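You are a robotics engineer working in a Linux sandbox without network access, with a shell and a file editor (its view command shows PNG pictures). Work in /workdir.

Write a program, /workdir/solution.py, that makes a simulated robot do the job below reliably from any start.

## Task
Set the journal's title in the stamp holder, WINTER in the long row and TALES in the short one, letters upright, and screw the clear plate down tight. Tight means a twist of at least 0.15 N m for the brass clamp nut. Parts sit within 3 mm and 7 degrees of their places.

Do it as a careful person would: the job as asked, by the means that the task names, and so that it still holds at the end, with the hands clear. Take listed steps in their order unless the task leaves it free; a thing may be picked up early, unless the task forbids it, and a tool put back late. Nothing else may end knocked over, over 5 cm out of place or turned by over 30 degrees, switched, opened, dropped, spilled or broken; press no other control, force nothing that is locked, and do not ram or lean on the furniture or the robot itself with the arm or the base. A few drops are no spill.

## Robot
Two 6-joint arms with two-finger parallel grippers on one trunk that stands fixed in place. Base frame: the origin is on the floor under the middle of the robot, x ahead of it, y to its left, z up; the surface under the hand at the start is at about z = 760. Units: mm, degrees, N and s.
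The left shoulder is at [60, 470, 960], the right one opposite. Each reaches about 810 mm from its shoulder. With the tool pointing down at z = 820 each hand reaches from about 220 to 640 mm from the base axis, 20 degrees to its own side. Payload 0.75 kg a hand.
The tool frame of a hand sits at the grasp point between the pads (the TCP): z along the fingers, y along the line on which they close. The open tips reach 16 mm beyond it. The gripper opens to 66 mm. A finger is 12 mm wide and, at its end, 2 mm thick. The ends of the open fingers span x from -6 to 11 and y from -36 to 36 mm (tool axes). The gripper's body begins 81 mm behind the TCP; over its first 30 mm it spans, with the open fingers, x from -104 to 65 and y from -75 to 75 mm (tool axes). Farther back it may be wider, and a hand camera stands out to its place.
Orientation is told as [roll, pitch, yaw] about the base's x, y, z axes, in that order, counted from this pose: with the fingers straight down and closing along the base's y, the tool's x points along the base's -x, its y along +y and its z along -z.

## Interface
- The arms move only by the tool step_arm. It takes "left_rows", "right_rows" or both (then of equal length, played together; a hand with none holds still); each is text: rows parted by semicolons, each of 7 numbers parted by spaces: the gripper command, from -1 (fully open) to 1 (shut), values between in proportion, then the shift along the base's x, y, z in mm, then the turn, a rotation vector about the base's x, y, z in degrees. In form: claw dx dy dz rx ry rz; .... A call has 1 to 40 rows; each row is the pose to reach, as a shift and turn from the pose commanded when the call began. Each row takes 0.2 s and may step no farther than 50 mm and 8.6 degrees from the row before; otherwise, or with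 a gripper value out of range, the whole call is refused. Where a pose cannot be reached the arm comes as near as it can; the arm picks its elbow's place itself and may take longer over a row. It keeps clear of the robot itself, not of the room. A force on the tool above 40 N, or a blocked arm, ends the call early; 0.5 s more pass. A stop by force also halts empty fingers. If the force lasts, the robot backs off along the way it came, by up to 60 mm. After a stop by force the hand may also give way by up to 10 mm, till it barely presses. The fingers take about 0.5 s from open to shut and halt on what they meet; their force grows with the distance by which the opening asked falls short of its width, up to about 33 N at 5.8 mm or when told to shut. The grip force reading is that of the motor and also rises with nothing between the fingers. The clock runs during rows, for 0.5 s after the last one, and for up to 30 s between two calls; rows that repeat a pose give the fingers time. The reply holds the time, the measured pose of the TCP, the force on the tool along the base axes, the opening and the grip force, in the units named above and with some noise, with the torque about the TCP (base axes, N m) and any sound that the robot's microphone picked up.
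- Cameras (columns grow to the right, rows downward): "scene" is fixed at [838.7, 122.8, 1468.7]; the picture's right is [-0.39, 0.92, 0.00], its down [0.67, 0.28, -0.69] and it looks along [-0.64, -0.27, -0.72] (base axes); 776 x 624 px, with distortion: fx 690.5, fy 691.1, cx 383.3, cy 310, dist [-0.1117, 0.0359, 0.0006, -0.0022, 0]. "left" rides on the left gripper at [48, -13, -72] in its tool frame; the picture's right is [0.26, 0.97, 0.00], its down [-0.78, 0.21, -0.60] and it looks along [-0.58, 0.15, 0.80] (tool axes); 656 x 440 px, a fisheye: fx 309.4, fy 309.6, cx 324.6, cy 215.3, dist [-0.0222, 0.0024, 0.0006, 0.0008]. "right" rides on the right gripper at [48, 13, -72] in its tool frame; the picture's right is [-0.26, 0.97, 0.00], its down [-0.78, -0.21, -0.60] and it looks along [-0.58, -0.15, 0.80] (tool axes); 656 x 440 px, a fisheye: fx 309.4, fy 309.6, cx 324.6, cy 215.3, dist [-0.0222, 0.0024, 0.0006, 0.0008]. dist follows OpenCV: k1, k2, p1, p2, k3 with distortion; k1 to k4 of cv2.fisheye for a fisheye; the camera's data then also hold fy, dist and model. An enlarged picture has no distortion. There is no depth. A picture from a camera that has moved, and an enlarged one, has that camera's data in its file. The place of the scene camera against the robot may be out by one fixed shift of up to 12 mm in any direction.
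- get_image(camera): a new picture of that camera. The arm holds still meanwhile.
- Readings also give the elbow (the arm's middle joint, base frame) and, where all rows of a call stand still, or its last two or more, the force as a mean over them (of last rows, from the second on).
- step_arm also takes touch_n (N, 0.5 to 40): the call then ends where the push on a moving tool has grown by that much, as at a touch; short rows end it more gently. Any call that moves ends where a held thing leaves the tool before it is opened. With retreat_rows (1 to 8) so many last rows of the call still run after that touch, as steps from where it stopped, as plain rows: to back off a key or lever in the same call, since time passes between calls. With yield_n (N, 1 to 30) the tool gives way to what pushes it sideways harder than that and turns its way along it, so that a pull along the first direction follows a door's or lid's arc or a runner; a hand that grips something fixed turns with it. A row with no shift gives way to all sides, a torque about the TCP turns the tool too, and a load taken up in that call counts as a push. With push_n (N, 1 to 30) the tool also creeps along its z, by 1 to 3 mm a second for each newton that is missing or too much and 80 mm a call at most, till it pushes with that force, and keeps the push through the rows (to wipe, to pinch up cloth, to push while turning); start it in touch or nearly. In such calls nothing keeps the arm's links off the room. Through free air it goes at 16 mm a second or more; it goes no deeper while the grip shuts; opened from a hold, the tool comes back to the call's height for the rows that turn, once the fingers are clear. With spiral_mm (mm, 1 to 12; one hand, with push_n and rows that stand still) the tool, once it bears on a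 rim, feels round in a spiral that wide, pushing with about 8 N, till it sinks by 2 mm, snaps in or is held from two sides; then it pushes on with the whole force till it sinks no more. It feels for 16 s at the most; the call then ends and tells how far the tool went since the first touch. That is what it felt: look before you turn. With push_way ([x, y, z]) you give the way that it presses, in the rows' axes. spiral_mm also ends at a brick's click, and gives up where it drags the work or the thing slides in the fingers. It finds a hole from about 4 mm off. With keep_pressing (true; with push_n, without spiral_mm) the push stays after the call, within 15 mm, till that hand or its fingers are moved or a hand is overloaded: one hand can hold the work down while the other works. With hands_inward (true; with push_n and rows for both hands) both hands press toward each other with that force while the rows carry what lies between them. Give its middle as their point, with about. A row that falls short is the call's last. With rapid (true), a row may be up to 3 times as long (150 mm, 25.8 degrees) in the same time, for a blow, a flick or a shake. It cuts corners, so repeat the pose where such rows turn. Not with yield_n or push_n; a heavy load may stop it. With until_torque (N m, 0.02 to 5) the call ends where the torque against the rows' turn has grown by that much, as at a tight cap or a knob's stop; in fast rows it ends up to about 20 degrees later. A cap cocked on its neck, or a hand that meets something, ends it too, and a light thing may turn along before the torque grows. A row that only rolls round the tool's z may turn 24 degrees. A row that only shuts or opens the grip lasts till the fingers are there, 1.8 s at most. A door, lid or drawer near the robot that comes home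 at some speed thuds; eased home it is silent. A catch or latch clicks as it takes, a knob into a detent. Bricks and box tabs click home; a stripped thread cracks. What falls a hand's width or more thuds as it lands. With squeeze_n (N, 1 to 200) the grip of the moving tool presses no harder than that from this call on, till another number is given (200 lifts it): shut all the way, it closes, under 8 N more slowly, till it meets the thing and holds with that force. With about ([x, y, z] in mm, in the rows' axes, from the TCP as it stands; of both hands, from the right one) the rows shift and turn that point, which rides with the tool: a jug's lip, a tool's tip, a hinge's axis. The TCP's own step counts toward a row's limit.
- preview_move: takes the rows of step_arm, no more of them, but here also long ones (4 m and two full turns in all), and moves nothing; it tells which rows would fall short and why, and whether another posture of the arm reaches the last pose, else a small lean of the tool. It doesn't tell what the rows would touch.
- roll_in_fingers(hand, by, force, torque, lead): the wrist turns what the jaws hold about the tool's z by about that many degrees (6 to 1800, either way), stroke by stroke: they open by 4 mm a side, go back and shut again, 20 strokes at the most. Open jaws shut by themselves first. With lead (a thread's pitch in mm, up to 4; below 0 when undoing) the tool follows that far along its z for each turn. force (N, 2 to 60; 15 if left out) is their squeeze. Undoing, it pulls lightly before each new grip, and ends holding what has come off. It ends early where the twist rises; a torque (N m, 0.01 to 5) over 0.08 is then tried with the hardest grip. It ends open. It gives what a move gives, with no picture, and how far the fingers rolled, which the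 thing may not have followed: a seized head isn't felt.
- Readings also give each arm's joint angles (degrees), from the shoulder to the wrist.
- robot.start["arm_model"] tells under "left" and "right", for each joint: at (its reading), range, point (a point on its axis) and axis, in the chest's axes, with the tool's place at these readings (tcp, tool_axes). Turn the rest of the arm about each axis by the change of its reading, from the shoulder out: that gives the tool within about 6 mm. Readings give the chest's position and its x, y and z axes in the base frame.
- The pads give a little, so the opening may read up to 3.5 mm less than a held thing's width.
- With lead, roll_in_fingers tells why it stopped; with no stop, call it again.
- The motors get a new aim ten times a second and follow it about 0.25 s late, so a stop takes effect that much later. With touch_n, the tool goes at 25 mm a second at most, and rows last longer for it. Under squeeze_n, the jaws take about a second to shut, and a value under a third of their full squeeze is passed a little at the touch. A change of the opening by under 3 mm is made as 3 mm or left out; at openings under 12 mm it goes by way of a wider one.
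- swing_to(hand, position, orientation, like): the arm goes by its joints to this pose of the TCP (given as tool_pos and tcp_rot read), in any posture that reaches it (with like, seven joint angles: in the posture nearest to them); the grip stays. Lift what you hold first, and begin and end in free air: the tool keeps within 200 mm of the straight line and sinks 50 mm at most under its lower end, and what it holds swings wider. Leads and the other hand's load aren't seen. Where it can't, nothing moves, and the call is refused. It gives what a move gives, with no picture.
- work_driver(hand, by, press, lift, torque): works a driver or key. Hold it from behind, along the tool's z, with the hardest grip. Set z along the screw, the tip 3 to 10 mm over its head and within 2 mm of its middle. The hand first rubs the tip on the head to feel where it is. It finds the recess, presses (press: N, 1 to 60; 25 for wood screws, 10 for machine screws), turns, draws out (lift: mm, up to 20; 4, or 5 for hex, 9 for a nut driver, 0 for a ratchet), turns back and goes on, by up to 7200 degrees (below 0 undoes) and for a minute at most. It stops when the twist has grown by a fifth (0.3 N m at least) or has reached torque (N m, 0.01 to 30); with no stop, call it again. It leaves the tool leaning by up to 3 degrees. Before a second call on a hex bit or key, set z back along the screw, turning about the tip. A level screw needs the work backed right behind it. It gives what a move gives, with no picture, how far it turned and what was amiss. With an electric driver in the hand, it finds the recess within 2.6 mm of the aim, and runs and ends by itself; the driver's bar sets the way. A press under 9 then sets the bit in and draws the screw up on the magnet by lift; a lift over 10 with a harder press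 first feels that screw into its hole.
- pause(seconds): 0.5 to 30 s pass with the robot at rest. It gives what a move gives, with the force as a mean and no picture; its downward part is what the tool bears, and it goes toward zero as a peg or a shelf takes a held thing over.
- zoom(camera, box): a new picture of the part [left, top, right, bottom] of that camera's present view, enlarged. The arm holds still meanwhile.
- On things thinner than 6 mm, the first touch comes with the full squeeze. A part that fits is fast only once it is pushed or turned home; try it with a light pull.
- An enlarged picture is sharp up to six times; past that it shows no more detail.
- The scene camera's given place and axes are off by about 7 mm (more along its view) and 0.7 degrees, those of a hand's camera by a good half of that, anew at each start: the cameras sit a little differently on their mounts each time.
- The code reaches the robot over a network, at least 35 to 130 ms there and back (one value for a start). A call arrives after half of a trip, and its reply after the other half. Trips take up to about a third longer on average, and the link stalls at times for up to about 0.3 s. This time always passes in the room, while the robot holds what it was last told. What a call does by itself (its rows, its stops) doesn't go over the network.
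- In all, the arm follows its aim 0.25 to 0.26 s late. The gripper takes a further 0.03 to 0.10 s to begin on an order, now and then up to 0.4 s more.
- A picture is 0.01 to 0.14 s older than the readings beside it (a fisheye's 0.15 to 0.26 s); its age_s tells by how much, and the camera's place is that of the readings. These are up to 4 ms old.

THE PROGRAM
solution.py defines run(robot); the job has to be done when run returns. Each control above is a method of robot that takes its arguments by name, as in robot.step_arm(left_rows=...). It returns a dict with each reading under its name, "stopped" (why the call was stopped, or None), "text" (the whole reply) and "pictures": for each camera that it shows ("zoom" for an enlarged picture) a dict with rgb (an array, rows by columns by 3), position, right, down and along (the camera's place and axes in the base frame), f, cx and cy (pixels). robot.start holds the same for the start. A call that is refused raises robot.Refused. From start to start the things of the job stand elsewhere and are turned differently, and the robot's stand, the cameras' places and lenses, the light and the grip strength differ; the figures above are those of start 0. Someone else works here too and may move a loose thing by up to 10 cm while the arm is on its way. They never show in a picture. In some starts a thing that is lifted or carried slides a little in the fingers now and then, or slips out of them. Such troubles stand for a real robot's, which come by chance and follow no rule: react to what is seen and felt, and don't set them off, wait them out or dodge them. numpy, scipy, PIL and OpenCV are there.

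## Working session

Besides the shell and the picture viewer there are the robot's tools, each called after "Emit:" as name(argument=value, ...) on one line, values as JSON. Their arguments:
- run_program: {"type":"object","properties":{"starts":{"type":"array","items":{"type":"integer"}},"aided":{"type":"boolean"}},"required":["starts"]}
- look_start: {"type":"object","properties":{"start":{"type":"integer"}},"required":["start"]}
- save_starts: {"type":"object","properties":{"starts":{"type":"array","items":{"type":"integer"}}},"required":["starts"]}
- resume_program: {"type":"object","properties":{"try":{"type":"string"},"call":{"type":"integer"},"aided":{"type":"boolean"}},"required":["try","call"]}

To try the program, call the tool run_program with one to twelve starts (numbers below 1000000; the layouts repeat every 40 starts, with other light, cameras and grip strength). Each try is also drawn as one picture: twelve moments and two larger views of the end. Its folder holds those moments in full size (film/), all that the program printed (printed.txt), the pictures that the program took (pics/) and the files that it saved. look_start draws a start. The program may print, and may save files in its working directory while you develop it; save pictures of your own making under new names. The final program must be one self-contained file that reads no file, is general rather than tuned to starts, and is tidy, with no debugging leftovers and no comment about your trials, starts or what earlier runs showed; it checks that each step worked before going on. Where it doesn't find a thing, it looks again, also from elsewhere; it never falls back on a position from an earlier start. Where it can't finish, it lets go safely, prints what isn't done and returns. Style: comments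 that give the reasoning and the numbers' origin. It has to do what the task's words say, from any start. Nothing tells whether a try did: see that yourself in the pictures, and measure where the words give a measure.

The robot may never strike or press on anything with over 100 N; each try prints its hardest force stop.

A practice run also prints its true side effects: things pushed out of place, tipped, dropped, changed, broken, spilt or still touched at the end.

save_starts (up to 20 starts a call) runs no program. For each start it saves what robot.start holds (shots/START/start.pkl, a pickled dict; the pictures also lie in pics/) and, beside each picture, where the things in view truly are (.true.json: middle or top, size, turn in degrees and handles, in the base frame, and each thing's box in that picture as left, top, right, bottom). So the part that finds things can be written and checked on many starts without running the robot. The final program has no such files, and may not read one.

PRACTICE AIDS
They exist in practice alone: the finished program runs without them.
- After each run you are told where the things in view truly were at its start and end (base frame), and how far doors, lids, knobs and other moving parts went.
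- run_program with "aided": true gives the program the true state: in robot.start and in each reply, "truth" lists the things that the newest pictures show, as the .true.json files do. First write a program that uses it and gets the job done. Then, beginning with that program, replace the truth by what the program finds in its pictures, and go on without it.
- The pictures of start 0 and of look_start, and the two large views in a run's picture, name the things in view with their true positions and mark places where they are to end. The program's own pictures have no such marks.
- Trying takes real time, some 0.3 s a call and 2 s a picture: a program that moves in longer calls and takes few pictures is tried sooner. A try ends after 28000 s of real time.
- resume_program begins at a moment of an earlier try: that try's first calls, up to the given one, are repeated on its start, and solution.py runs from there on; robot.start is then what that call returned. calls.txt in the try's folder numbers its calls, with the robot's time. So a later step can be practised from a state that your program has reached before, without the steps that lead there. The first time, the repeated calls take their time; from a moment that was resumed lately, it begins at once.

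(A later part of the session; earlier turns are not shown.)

View /workdir/dev/p.png

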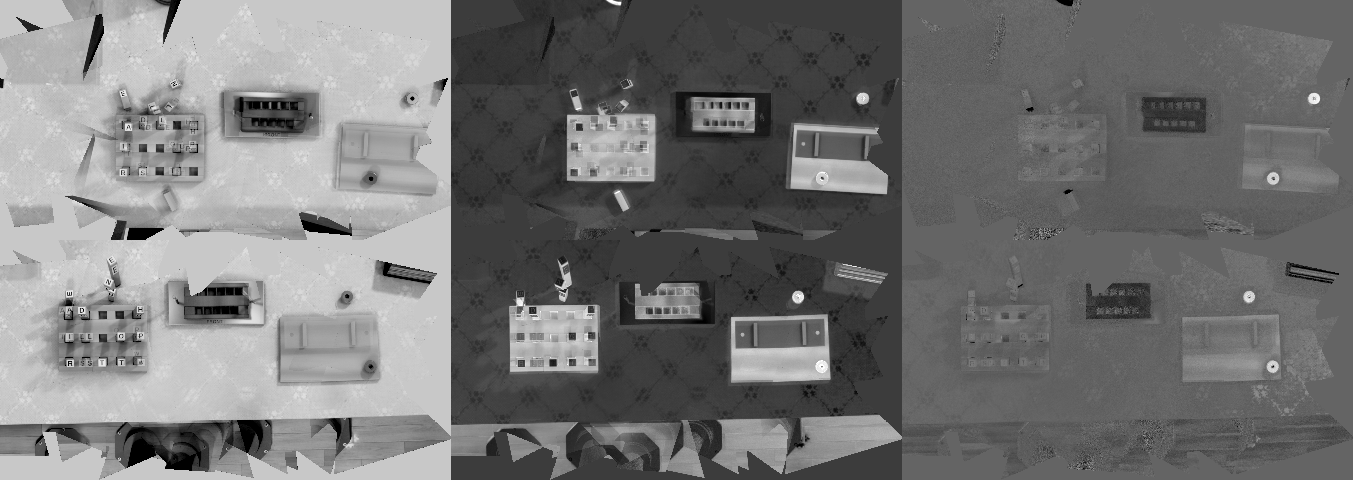

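```bash
cd /workdir; ls; ls dev src; wc -l src/*.py
```

```text
dev
pics
runs
shots
solution.py
src
start0
dev:
arm.pkl
base.py
build.py
e1.py
e2.py
glyph.pkl
h2.pkl
h3.pkl
h4.pkl
hold.pkl
kin0.py
lab.pkl
lab.py
lib.py
m0.png
m1.png
m2.png
m3.png
mont.py
p.png
p1.png
patch.pkl
plot.py
survey.py
t_arm.py
t_bundle.py
t_c3.py
t_c4.py
t_c5.py
t_cal1.py
t_cal2.py
t_f1.py
t_f2.py
t_fr.py
t_glyph0.py
t_glyph1.py
t_h2.py
t_h3.py
t_h4.py
t_holder.py
t_lab.py
util.py
vis.py

src:
a_base.py
b_view.py
c1_labels.py
c2_holder.py
d_arm.py
   94 src/a_base.py
  215 src/b_view.py
  136 src/c1_labels.py
   81 src/c2_holder.py
  300 src/d_arm.py
  826 total
```

```bash
cd /workdir; cat src/a_base.py src/b_view.py
```

```text
"""Set WINTER / TALES in the stamp holder and screw the clear plate down.

The arms' readings are out by several degrees, so both arms first calibrate
themselves on pictures of the table. From then on everything is measured with
the hand cameras, right before it is touched. Lengths are in mm, angles in
degrees, and a pose is a 4 x 4 matrix in the base frame.
"""
import itertools

import cv2
import numpy as np
from scipy.optimize import least_squares
from scipy.spatial.transform import Rotation

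TABLE = 760.0                       # height of the table, from the task


class Trouble(Exception):
    """A step did not work out; the message says what was seen or felt."""


# ---------------------------------------------------------------- geometry

def turn(vector):
    return Rotation.from_rotvec(np.radians(vector)).as_matrix()


def turn_of(rotation):
    return np.degrees(Rotation.from_matrix(rotation).as_rotvec())


def about(axis, angle):
    """Rotation about the x (0), y (1) or z (2) axis."""
    i, j = (axis + 1) % 3, (axis + 2) % 3
    rotation = np.eye(3)
    rotation[i, i] = rotation[j, j] = np.cos(np.radians(angle))
    rotation[j, i] = np.sin(np.radians(angle))
    rotation[i, j] = -rotation[j, i]
    return rotation


def pose(position=(0, 0, 0), rotation=np.eye(3)):
    matrix = np.eye(4)
    matrix[:3, :3], matrix[:3, 3] = rotation, position
    return matrix


def flat(x, y, z, yaw):
    return pose((x, y, z), about(2, yaw))


def raised(frame, height):
    return pose((0, 0, height)) @ frame


def inverse(frame):
    return pose(-frame[:3, :3].T @ frame[:3, 3], frame[:3, :3].T)


def at(frame, points):
    return np.asarray(points, float) @ frame[:3, :3].T + frame[:3, 3]


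def length(vector):
    return np.linalg.norm(vector, axis=-1)


def unit(vector):
    return vector / (length(vector)[..., None] + 1e-12)


def angle_of(y, x):
    return np.degrees(np.arctan2(y, x))


def arc_of(cosine):
    return np.degrees(np.arccos(np.clip(cosine, -1, 1)))


def yaw_of(frame):
    return angle_of(frame[1, 0], frame[0, 0])


def wrapped(angle, period=360):
    return (angle + period / 2) % period - period / 2


def apart(a, b):
    """Distance of two poses, as seen from above."""
    return length(a[:2, 3] - b[:2, 3])


def corners(xs, ys, zs):
    return np.array(list(itertools.product(xs, ys, zs)), float)
# ---------------------------------------------------------------- pictures

# Channels of a picture. The colour ones are log ratios, so that shadows and
# exposure drop out and a colour cast is a mere offset.
LIGHT, WARM, RED = range(3)


def sample(image, pixels, outside=0):
    grid = pixels.reshape(-1, pixels.shape[-2], 2).astype(np.float32)
    values = cv2.remap(image, grid, None, cv2.INTER_LINEAR,
                       borderMode=cv2.BORDER_CONSTANT, borderValue=outside)
    return values.reshape(pixels.shape[:-1])


def disc(radius):
    return cv2.getStructuringElement(cv2.MORPH_ELLIPSE, (2 * int(radius) + 1,) * 2)


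class View:
    """An enlarged (so undistorted) hand picture and the place of its camera."""

    def __init__(self, picture, arm):
        self.f = picture["f"]
        self.centre = np.array([picture["cx"], picture["cy"]])
        self.rgb = picture["rgb"]
        # The offset of 12 grey levels keeps grain in dark parts out of the ratios.
        r, g, b = cv2.split(cv2.GaussianBlur(self.rgb.astype(np.float32), (0, 0), 0.8) + 12)
        self.channels = [(r + g + b) / 3, np.log(r / b), np.log(r / g)]
        self.arm, self.joints, self.width = arm, arm.joints, arm.width
        self.place()

    def place(self, tool=None):
        """Takes the camera's place from the arm's present calibration."""
        self.tool = self.arm.tool_at(self.joints) if tool is None else tool
        self.camera = self.tool @ self.arm.mount
        self.eye = self.camera[:3, 3]
        self.hidden = self.mask([at(self.tool, part) for part in finger_hulls(self.width)], 3)

    def depth(self, points):
        return (points - self.eye) @ self.camera[:3, 2]

    def pixels(self, points):
        local = (points - self.eye) @ self.camera[:3, :3]
        return self.centre + self.f * local[..., :2] / np.maximum(local[..., 2:], 1)

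    def rays(self, pixels):
        """Lines of sight in the camera's own axes."""
        slope = (np.asarray(pixels, float) - self.centre) / self.f
        return np.concatenate([slope, np.ones_like(slope[..., :1])], -1)

    def on_level(self, pixels, height):
        return meet_level(self.camera, self.rays(pixels), height)

    def shows(self, points):
        return sample(self.hidden, self.pixels(points), 1) == 0

    def values(self, channel, points):
        return sample(self.channels[channel], self.pixels(points))

    def mask(self, bodies, grow=0):
        """The pixels covered by convex bodies, each given by its corners."""
        mask = np.zeros(self.channels[LIGHT].shape, np.uint8)
        for points in bodies:
            sixteenths = np.clip(self.pixels(points) * 16, -2e5, 2e5).round().astype(np.int32)
            cv2.fillConvexPoly(mask, cv2.convexHull(sixteenths), 1, cv2.LINE_8, 4)
        return cv2.dilate(mask, disc(grow))


def meet_level(camera, rays, height):
    rays = rays @ camera[:3, :3].T
    return camera[:3, 3] + rays * (height - camera[2, 3]) / np.minimum(rays[..., 2:], -0.05)


def level_grid(middle, half, step, height):
    """Points of a level square; x runs along the columns and y along the rows."""
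    steps = np.arange(-half, half + step / 2, step)
    return np.stack(np.broadcast_arrays(middle[0] + steps, middle[1] + steps[:, None], height), -1)


# An edge model is a table of sample points on an object. Its columns: the point,
# the edge's direction, the side on which the channel is higher (zeros: either
# side), the channel.

def edge(start, end, higher, channel, step=1.5, trim=1.0):
    start, end = np.asarray(start, float), np.asarray(end, float)
    span, along = length(end - start), unit(end - start)
    count = int(max(0, span - 2 * trim) / step) + 1
    stations = np.linspace(trim, span - trim, count) if count > 1 else np.array([span / 2])
    return np.c_[start + stations[:, None] * along, np.tile(np.r_[along, higher, channel], (count, 1))]


def outline(view, frame, body, channel, sign=1, step=1.5):
    """The silhouette of a convex body; sign tells if the channel is higher inside."""
    hull = cv2.convexHull(view.pixels(at(frame, body)).astype(np.float32), returnPoints=False)[:, 0]
    eye, rows = at(inverse(frame), view.eye), []
    for a, b in zip(body[hull], body[np.roll(hull, 1)]):
        inward = unit(np.cross(a - eye, b - eye))
        inward *= np.sign(inward @ (body.mean(0) - eye))
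        rows.append(edge(a, b, sign * inward, channel, step, trim=min(1, length(a - b) / 2)))
    return np.vstack(rows)


def project_edges(view, frame, edges):
    """Pixels of the sample points, and their normals toward the higher side."""
    pixels = view.pixels(at(frame, edges[:, :3]))
    along, higher = (view.pixels(at(frame, edges[:, :3] + 0.1 * edges[:, i:i + 3])) - pixels
                     for i in (3, 6))
    normals = unit(along)[:, ::-1] * (1, -1)
    return pixels, normals * np.where(np.sum(higher * normals, 1) < 0, -1, 1)[:, None]


def find_edges(view, frame, edges, reach, hidden):
    """Looks along each normal, up to reach pixels, for the step in the channel.

    Returns the steps' pixels, the normals, weights (0 where there is no step),
    and which points are in view at all.
    """
    pixels, normals = project_edges(view, frame, edges)
    shifts = np.arange(-reach - 2, reach + 3)
    across = pixels[:, None] + normals[:, None] * shifts[:, None]
    profiles = np.zeros(across.shape[:2], np.float32)
    for channel in np.unique(edges[:, 9]).astype(int):
        rows = edges[:, 9] == channel
        beside = 1.5 * normals[rows, None, ::-1] * (1, -1)
        values = sum(sample(view.channels[channel], across[rows] + k * beside) for k in (-1, 0, 1)) / 3
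        profiles[rows] = values / (values.mean(1, keepdims=True) + 1) if channel == LIGHT else values
    slopes = profiles[:, 2:] - profiles[:, :-2]
    slopes = np.where(edges[:, 6:9].any(1)[:, None], slopes, abs(slopes))
    blind = cv2.dilate(sample(hidden, across, 1), np.ones((1, 5), np.uint8))[:, 2:-2] > 0
    before, middle, after = slopes[:, :-2], slopes[:, 1:-1], slopes[:, 2:]
    # 0.04 is about three times the grain's share in a slope.
    peaks = (middle >= before) & (middle > after) & (middle > 0.04) & ~blind
    merit = peaks * np.sqrt(abs(middle)) * np.exp(-0.7 * (shifts[2:-2] / reach) ** 2)
    best = np.arange(len(edges)), merit.argmax(1)
    a, b, c = before[best], middle[best], after[best]
    shift = best[1] - reach + peaks[best] * 0.5 * (a - c) / np.minimum(a - 2 * b + c, -1e-6)
    seen = ~blind[:, reach] & (view.depth(at(frame, edges[:, :3])) > 15)
    return pixels + normals * shift[:, None], normals, seen * peaks[best] * np.clip(b / 0.16, 0, 1), seen


def fit(views, frame, model, slack, reaches, covers=()):
    """Moves a pose till the model's edges lie on those in the views.

    model(view, pose) gives the edges, slack how far each of the three shifts and
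    three turns (object axes) may be expected to go, reaches the search ranges in
    mm, one per round, and covers any bodies that hide part of the object.
    Returns the pose, the share of edge points that fit, and their number.
    """
    start, stiffness = frame, 1 / np.square(slack)
    hiddens = [view.hidden | view.mask(covers, 2) for view in views]
    for reach in reaches:
        sightings = []
        for view, hidden in zip(views, hiddens):
            edges = model(view, frame)
            pixels = max(2, round(reach * view.f / length(frame[:3, 3] - view.eye)))
            sightings.append((view, edges[:, :3], pixels, *find_edges(view, frame, edges, pixels, hidden)))
        for iteration in range(4):
            back = inverse(frame) @ start
            matrix, pull = np.diag(stiffness), stiffness * np.r_[back[:3, 3], turn_of(back[:3, :3])]
            fitting = visible = 0
            for view, points, pixels, targets, normals, weights, seen in sightings:
                local = at(inverse(view.camera) @ frame, points)
                misses = np.sum((targets - view.pixels(at(frame, points))) * normals, 1)
                slopes = np.c_[normals, -np.sum(normals * local[:, :2], 1) / local[:, 2]]
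                slopes = slopes * view.f / local[:, 2:] @ view.camera[:3, :3].T @ frame[:3, :3]
                slopes = np.c_[slopes, np.radians(np.cross(points, slopes))]
                trust = 0.5 * weights / (1 + (misses / max(0.7, pixels / (2 + iteration))) ** 2) ** 2
                matrix, pull = matrix + slopes.T * trust @ slopes, pull + slopes.T @ (trust * misses)
                fitting, visible = fitting + np.sum((weights > 0) & (abs(misses) < 1.6)), visible + seen.sum()
            change = np.linalg.solve(matrix, pull)
            frame = frame @ pose(change[:3], turn(change[3:]))
    return frame, fitting / max(visible, 1), fitting


def plan_view(views, middle, half, step, height):
    """The views merged into one picture from above, of things at that height.

    Returns its grid of points, its channels (the table reads about 0 in all),
    and where anything was seen. The steepest view of a spot counts most.
    """
    grid = level_grid(middle, half, step, height)
    maps, weights = np.zeros((3, *grid.shape[:2])), np.zeros(grid.shape[:2])
    for view in views:
        weight = view.shows(grid) * (view.depth(grid) > 15) * unit(view.eye - grid)[..., 2] ** 20
        light = np.log(np.maximum(view.values(LIGHT, grid), 12) / np.percentile(view.channels[LIGHT], 80))
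        maps += weight * np.array([light, view.values(WARM, grid) - view.arm.cast[0],
                                   view.values(RED, grid) - view.arm.cast[1]])
        weights += weight
    return grid, (maps / np.maximum(weights, 1e-12)).astype(np.float32), weights > 1e-4


def best_match(grid, maps, pattern, half, yaws):
    """Where a pattern correlates best with maps from above, as (pose, correlation).

    pattern(x, y) gives one array per map, for points up to half from its middle.
    """
    step = grid[0, 1, 0] - grid[0, 0, 0]
    margin = round(half / step)
    patch = level_grid((0, 0), margin * step, step, 0.0)
    padded = [np.pad(values, margin).astype(np.float32) for values in maps]
    best = None, -1
    for yaw in yaws:
        x, y, _ = np.moveaxis(patch @ about(2, yaw), -1, 0)
        # A trace of noise gives blank parts a defined (and low) correlation.
        scores = np.mean([cv2.matchTemplate(values + 0.02 * (np.indices(values.shape).sum(0) % 2).astype(np.float32),
                                            np.float32(template), cv2.TM_CCOEFF_NORMED)
                          for values, template in zip(padded, pattern(x, y))], 0)
        place = np.unravel_index(scores.argmax(), scores.shape)
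        if scores[place] > best[1]:
            best = flat(*grid[place], yaw), scores[place]
    return best


def within(x, y, half_x, half_y):
    return (abs(x) < half_x) & (abs(y) < half_y)
```

```bash
cd /workdir; cat src/c1_labels.py src/c2_holder.py
```

```text
# ---------------------------------------------------------------- letters

# A stamp is 14 x 14 x 42 mm. Its frame is in the middle of the label on its top,
# x to the letter's right, y to its head.
STAMP = corners((-7, 7), (-7, 7), (-42, 0))
LABEL = 6.13                        # half the label's width, measured
# Outlines of the printed letters, traced in sixtieths of LABEL; a hole follows "|".
GLYPHS = {
    "A": "-40,-41 -24,-41 -17,-20 16,-20 24,-41 40,-41 9,41 -10,41 | -13,-7 12,-7 0,30",
    "D": "-35,41 -35,-41 0,-41 14,-38 24,-32 33,-21 38,-2 36,14 30,27 21,35 10,40 | -19,28 "
         "2,28 13,24 20,14 22,1 20,-12 14,-22 4,-28 -19,-28",
    "E": "-31,41 -31,-41 34,-41 34,-28 -15,-28 -15,-6 28,-6 28,7 -15,7 -15,28 31,28 31,41",
    "H": "-34,41 -34,-41 -18,-41 -18,-6 18,-6 18,-41 34,-41 34,41 18,41 18,8 -18,8 -18,41",
    "I": "-9,41 -9,-41 8,-41 8,41",
    "L": "-28,41 -28,-41 32,-41 32,-28 -12,-28 -12,41",
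    "N": "-35,41 -35,-41 -21,-41 -21,22 15,-41 34,-41 34,41 20,41 20,-22 -16,41",
    "O": "0,40 -16,37 -29,29 -37,16 -39,0 -36,-17 -28,-30 -16,-37 0,-40 15,-37 28,-29 36,-16 "
         "39,0 36,16 28,29 15,37 | 0,28 12,25 20,15 23,0 20,-15 12,-25 0,-28 -13,-25 -21,-15 "
         "-24,0 -21,15 -13,25",
    "P": "-32,41 -32,-41 -16,-41 -16,-12 7,-12 20,-8 30,-1 35,14 32,28 23,37 8,41 | -16,28 "
         "5,28 14,26 18,15 15,5 6,1 -16,1",
    "R": "-35,41 -35,-41 -20,-41 -20,-10 2,-10 19,-41 37,-41 17,-7 29,1 35,16 31,31 21,38 8,41 "
         "| -20,28 6,28 15,25 19,16 16,7 7,3 -20,3",
    "S": "-24,35 -30,28 -32,16 -29,7 -19,0 13,-9 18,-15 17,-24 6,-30 -11,-28 -20,-18 -35,-20 "
         "-27,-34 -11,-41 10,-41 22,-36 30,-29 34,-18 30,-5 20,3 -12,12 -17,19 -12,28 0,30 "
         "10,28 16,20 31,23 25,35 12,41 -8,41",
    "T": "-35,41 -35,28 -9,28 -9,-41 8,-41 8,28 34,28 34,41",
    "W": "-41,30 -26,-31 -12,-31 0,16 11,-31 25,-31 41,30 30,30 18,-17 6,30 -6,30 -19,-17 "
         "-30,30",
}


def glyph_loops(letter):
    return [np.array([point.split(",") for point in loop.split()], float) * LABEL / 60
            for loop in GLYPHS[letter].split("|")]


def label_edges(letter):
    square = LABEL * np.array([(-1.0, -1), (1, -1), (1, 1), (-1, 1)])
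    rows = []
    for index, loop in enumerate([square] + glyph_loops(letter)):
        paper_side = np.sign(cv2.contourArea(loop.astype(np.float32), True)) * (-1 if index == 1 else 1)
        for a, b in zip(loop, np.roll(loop, -1, 0)):
            left = unit(np.array([a[1] - b[1], b[0] - a[0], 0]))
            rows.append(edge((*a, 0), (*b, 0), paper_side * left, LIGHT, 0.6, 0.5))
    return np.vstack(rows)


def label_picture(letter):
    """A label on wood, at 16 pixels a millimetre."""
    picture, half = np.full((320, 320), 0.45, np.float32), round(LABEL * 16)
    picture[160 - half:160 + half, 160 - half:160 + half] = 1
    loops = [((loop * 16 + 159.5) * 16).round().astype(np.int32) for loop in glyph_loops(letter)]
    return cv2.GaussianBlur(cv2.fillPoly(picture, loops, 0, cv2.LINE_8, 4), (0, 0), 4)


LABEL_EDGES = {letter: label_edges(letter) for letter in GLYPHS}
LABEL_PICTURES = {letter: label_picture(letter) for letter in GLYPHS}
LABEL_GRID = level_grid((0, 0), 6.6, 0.44, 0.0)


def printed(letter, points):
    return sample(LABEL_PICTURES[letter], points[..., :2] * 16 + 159.5)


def normalised(values):
    values = values.ravel() - values.mean()
    return values / (length(values) + 1e-9)


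def ink_moments(points):
    """The ink's middle, and its size as a share of a typical letter's (3.2 mm rms)."""
    middle = points.mean(0)
    return middle, np.sqrt(np.mean(length(points - middle) ** 2)) / 3.2


def letter_bank():
    """Every letter at every sixth degree, centred and scaled by its ink."""
    keys, patterns, fine = [], [], level_grid((0, 0), 5, 0.1, 0.0)
    for letter in GLYPHS:
        middle, size = ink_moments(fine[printed(letter, fine) < 0.5])
        for yaw in range(0, 360, 6):
            keys.append((letter, yaw, middle, size))
            patterns.append(normalised(printed(letter, middle + size * LABEL_GRID @ about(2, yaw))))
    return keys, np.array(patterns)


BANK_KEYS, BANK_PATTERNS = letter_bank()


def likeness(view, frame, letter):
    """Correlation of the picture with the letter's label at that pose."""
    points = at(frame, LABEL_GRID)
    shown = view.shows(points)
    if shown.mean() < 0.7:
        return 0.0
    return float(normalised(view.values(LIGHT, points)[shown])
                 @ normalised(printed(letter, LABEL_GRID)[shown]))


def read_labels(view):
    """The labels of upright stamps in a view, as (letter, pose, likeness).

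    The height comes from the label's size and is good to 1 % of the distance.
    """
    height, light = TABLE + 45, view.channels[LIGHT]
    scale = view.f / (view.eye[2] - height)
    paper = cv2.morphologyEx(light, cv2.MORPH_CLOSE, disc(1.75 * scale))
    ink = (light < 0.62 * paper) & (paper > 0.45 * np.percentile(light, 95)) & (view.hidden == 0)
    count, blobs, stats, _ = cv2.connectedComponentsWithStats(ink.astype(np.uint8))
    found = []
    for blob, (x, y, w, h, area) in list(enumerate(stats))[1:]:
        if area < 20 or max(w, h) > 30 * scale:
            continue
        middle, size = ink_moments(view.on_level(
            np.argwhere(blobs[y:y + h, x:x + w] == blob)[:, ::-1] + (x, y), height))
        # Beyond a slant of 42 degrees a label on a stamp's side would pass for its top.
        if not 0.5 < size < 1.5 or arc_of(unit(view.eye - middle)[2]) > 42:
            continue
        scores = BANK_PATTERNS @ normalised(view.values(LIGHT, middle + size * LABEL_GRID))
        tried, readings = [], []
        for index in np.argsort(-scores)[:12]:
            letter, yaw, glyph_middle, glyph_size = BANK_KEYS[index]
            if scores[index] < max(0.55, scores.max() - 0.08) or any(
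                    letter == other and abs(wrapped(yaw - turned)) < 20 for other, turned in tried):
                continue
            tried.append((letter, yaw))
            guess = flat(*view.eye + (middle - view.eye) * glyph_size / size, yaw) @ pose(-glyph_middle)
            frame, _, _ = fit([view], guess, lambda *_: LABEL_EDGES[letter],
                              (10, 10, 20, 1, 1, 20), (0.7, 0.7, 0.3))
            readings.append((letter, frame, likeness(view, frame, letter)))
        # True readings score 0.92 and more.
        best = max(readings, key=lambda reading: reading[2], default=None)
        if best and best[2] > 0.88:
            found.append(best)
    return found
# ---------------------------------------------------------------- the holder

# The holder's frame lies on the table under its middle, x in reading direction and
# y toward the long row, at the back. All sizes are measured on its pictures.
PITCH, ROW, POCKET = 17.1, 18.0, 7.3       # pocket spacing, rows' offset, half a pocket
FLOOR, RAILS, STUD_TOP = 6.0, 26.0, 66.0
STUD_X = 75.0
TITLE = [(letter, (index - (len(word) - 1) / 2) * PITCH, y)
         for word, y in (("WINTER", ROW), ("TALES", -ROW)) for index, letter in enumerate(word)]


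def holder_creases():
    """Edges of the chamfers round the pockets; the channel column numbers their kinds."""
    rows = []
    for kind, (y, z) in enumerate([(34, 24.5), (32.5, 26), (26.8, 26), (25.3, 24.5), (10.7, 24.5), (9.2, 26)]):
        for side in (0, 1):
            line = (-1) ** side * y
            rows.append(edge((-60, line, z), (60, line, z), (0, 1, 0), 2 * kind + side, 3))
    for kind, (x, z) in enumerate([(POCKET, 23.5), (-POCKET, 23.5), (8.5, 24.7), (-8.5, 24.7)]):
        for _, middle, y in TITLE:
            rows.append(edge((middle + x, y - 6, z), (middle + x, y + 6, z), (1, 0, 0), 12 + kind, 2))
    for kind, (x, z) in enumerate([(62, 23.5), (-62, 23.5), (60.8, 24.7), (-60.8, 24.7)]):
        for y in (ROW, -ROW):
            rows.append(edge((x, y - 6, z), (x, y + 6, z), (1, 0, 0), 16 + kind, 1))
    return np.vstack(rows)


CREASES = holder_creases()


def holder_pattern(x, y):
    """Dark pockets in a brown block on a grey base."""
    block, base = within(x, y, 62, 34), within(x, y, 95, 45)
    pockets = sum(within(x - px, y - py, POCKET, POCKET) for _, px, py in TITLE)
    return -0.3 * base - 0.4 * block - 0.6 * pockets, 0.5 * block - 0.15 * base


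def spot_holder(views, middle, half):
    grid, maps, _ = plan_view(views, middle, half, 2.0, TABLE + RAILS - 4)
    frame, score = best_match(grid, maps[:2], holder_pattern, 100, range(0, 360, 4))
    return raised(frame, 4 - RAILS), score


def fit_holder(views, frame, reach, covers=()):
    """Refines the holder's pose within reach; returns it with the creases' mean contrast.

    Which side of a crease is brighter depends on the light, but is the same for
    all creases of one kind. So slopes are summed by kind before their sign is dropped.
    """
    kinds = CREASES[:, 9].astype(int)
    sights = []
    for view in views:
        pixels, normals = project_edges(view, frame, CREASES)
        hidden = cv2.dilate(view.hidden | view.mask(covers), disc(8))
        shown = sample(hidden, pixels[None], 1)[0] == 0
        sights.append((view, np.log(view.channels[LIGHT]), CREASES[shown, :3], normals[shown], kinds[shown]))
    count = sum(len(sight[2]) for sight in sights)

    def contrast(move):
        total = 0
        for view, light, points, normals, kinds in sights:
            if len(points):
                pixels = view.pixels(at(frame @ flat(*move), points))
                after, before = sample(light, np.array([pixels + normals, pixels - normals]))
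                total += abs(np.bincount(kinds, np.clip(after - before, -0.15, 0.15))).sum()
        return total / max(count, 1)

    def best(move, *spans):
        return max((move + step for step in corners_of(spans)), key=contrast)

    def corners_of(spans):
        return np.array(list(itertools.product(*spans)))

    shifts, move = np.arange(-reach, reach + 0.1, 0.4), np.zeros(4)
    for _ in range(2):
        move = best(move, [0], shifts, [0], np.arange(-reach, reach + 0.1, 0.5) * 0.7)
        move = best(move, shifts, [0], [0], [0])
    for step in (0.4, 0.4, 0.2, 0.2, 0.1, 0.1):
        near = (-step, 0, step)
        move = best(move, near, near, 2 * np.array(near) if len(views) > 1 else [0], near)
    return frame @ flat(*move), contrast(move)
```

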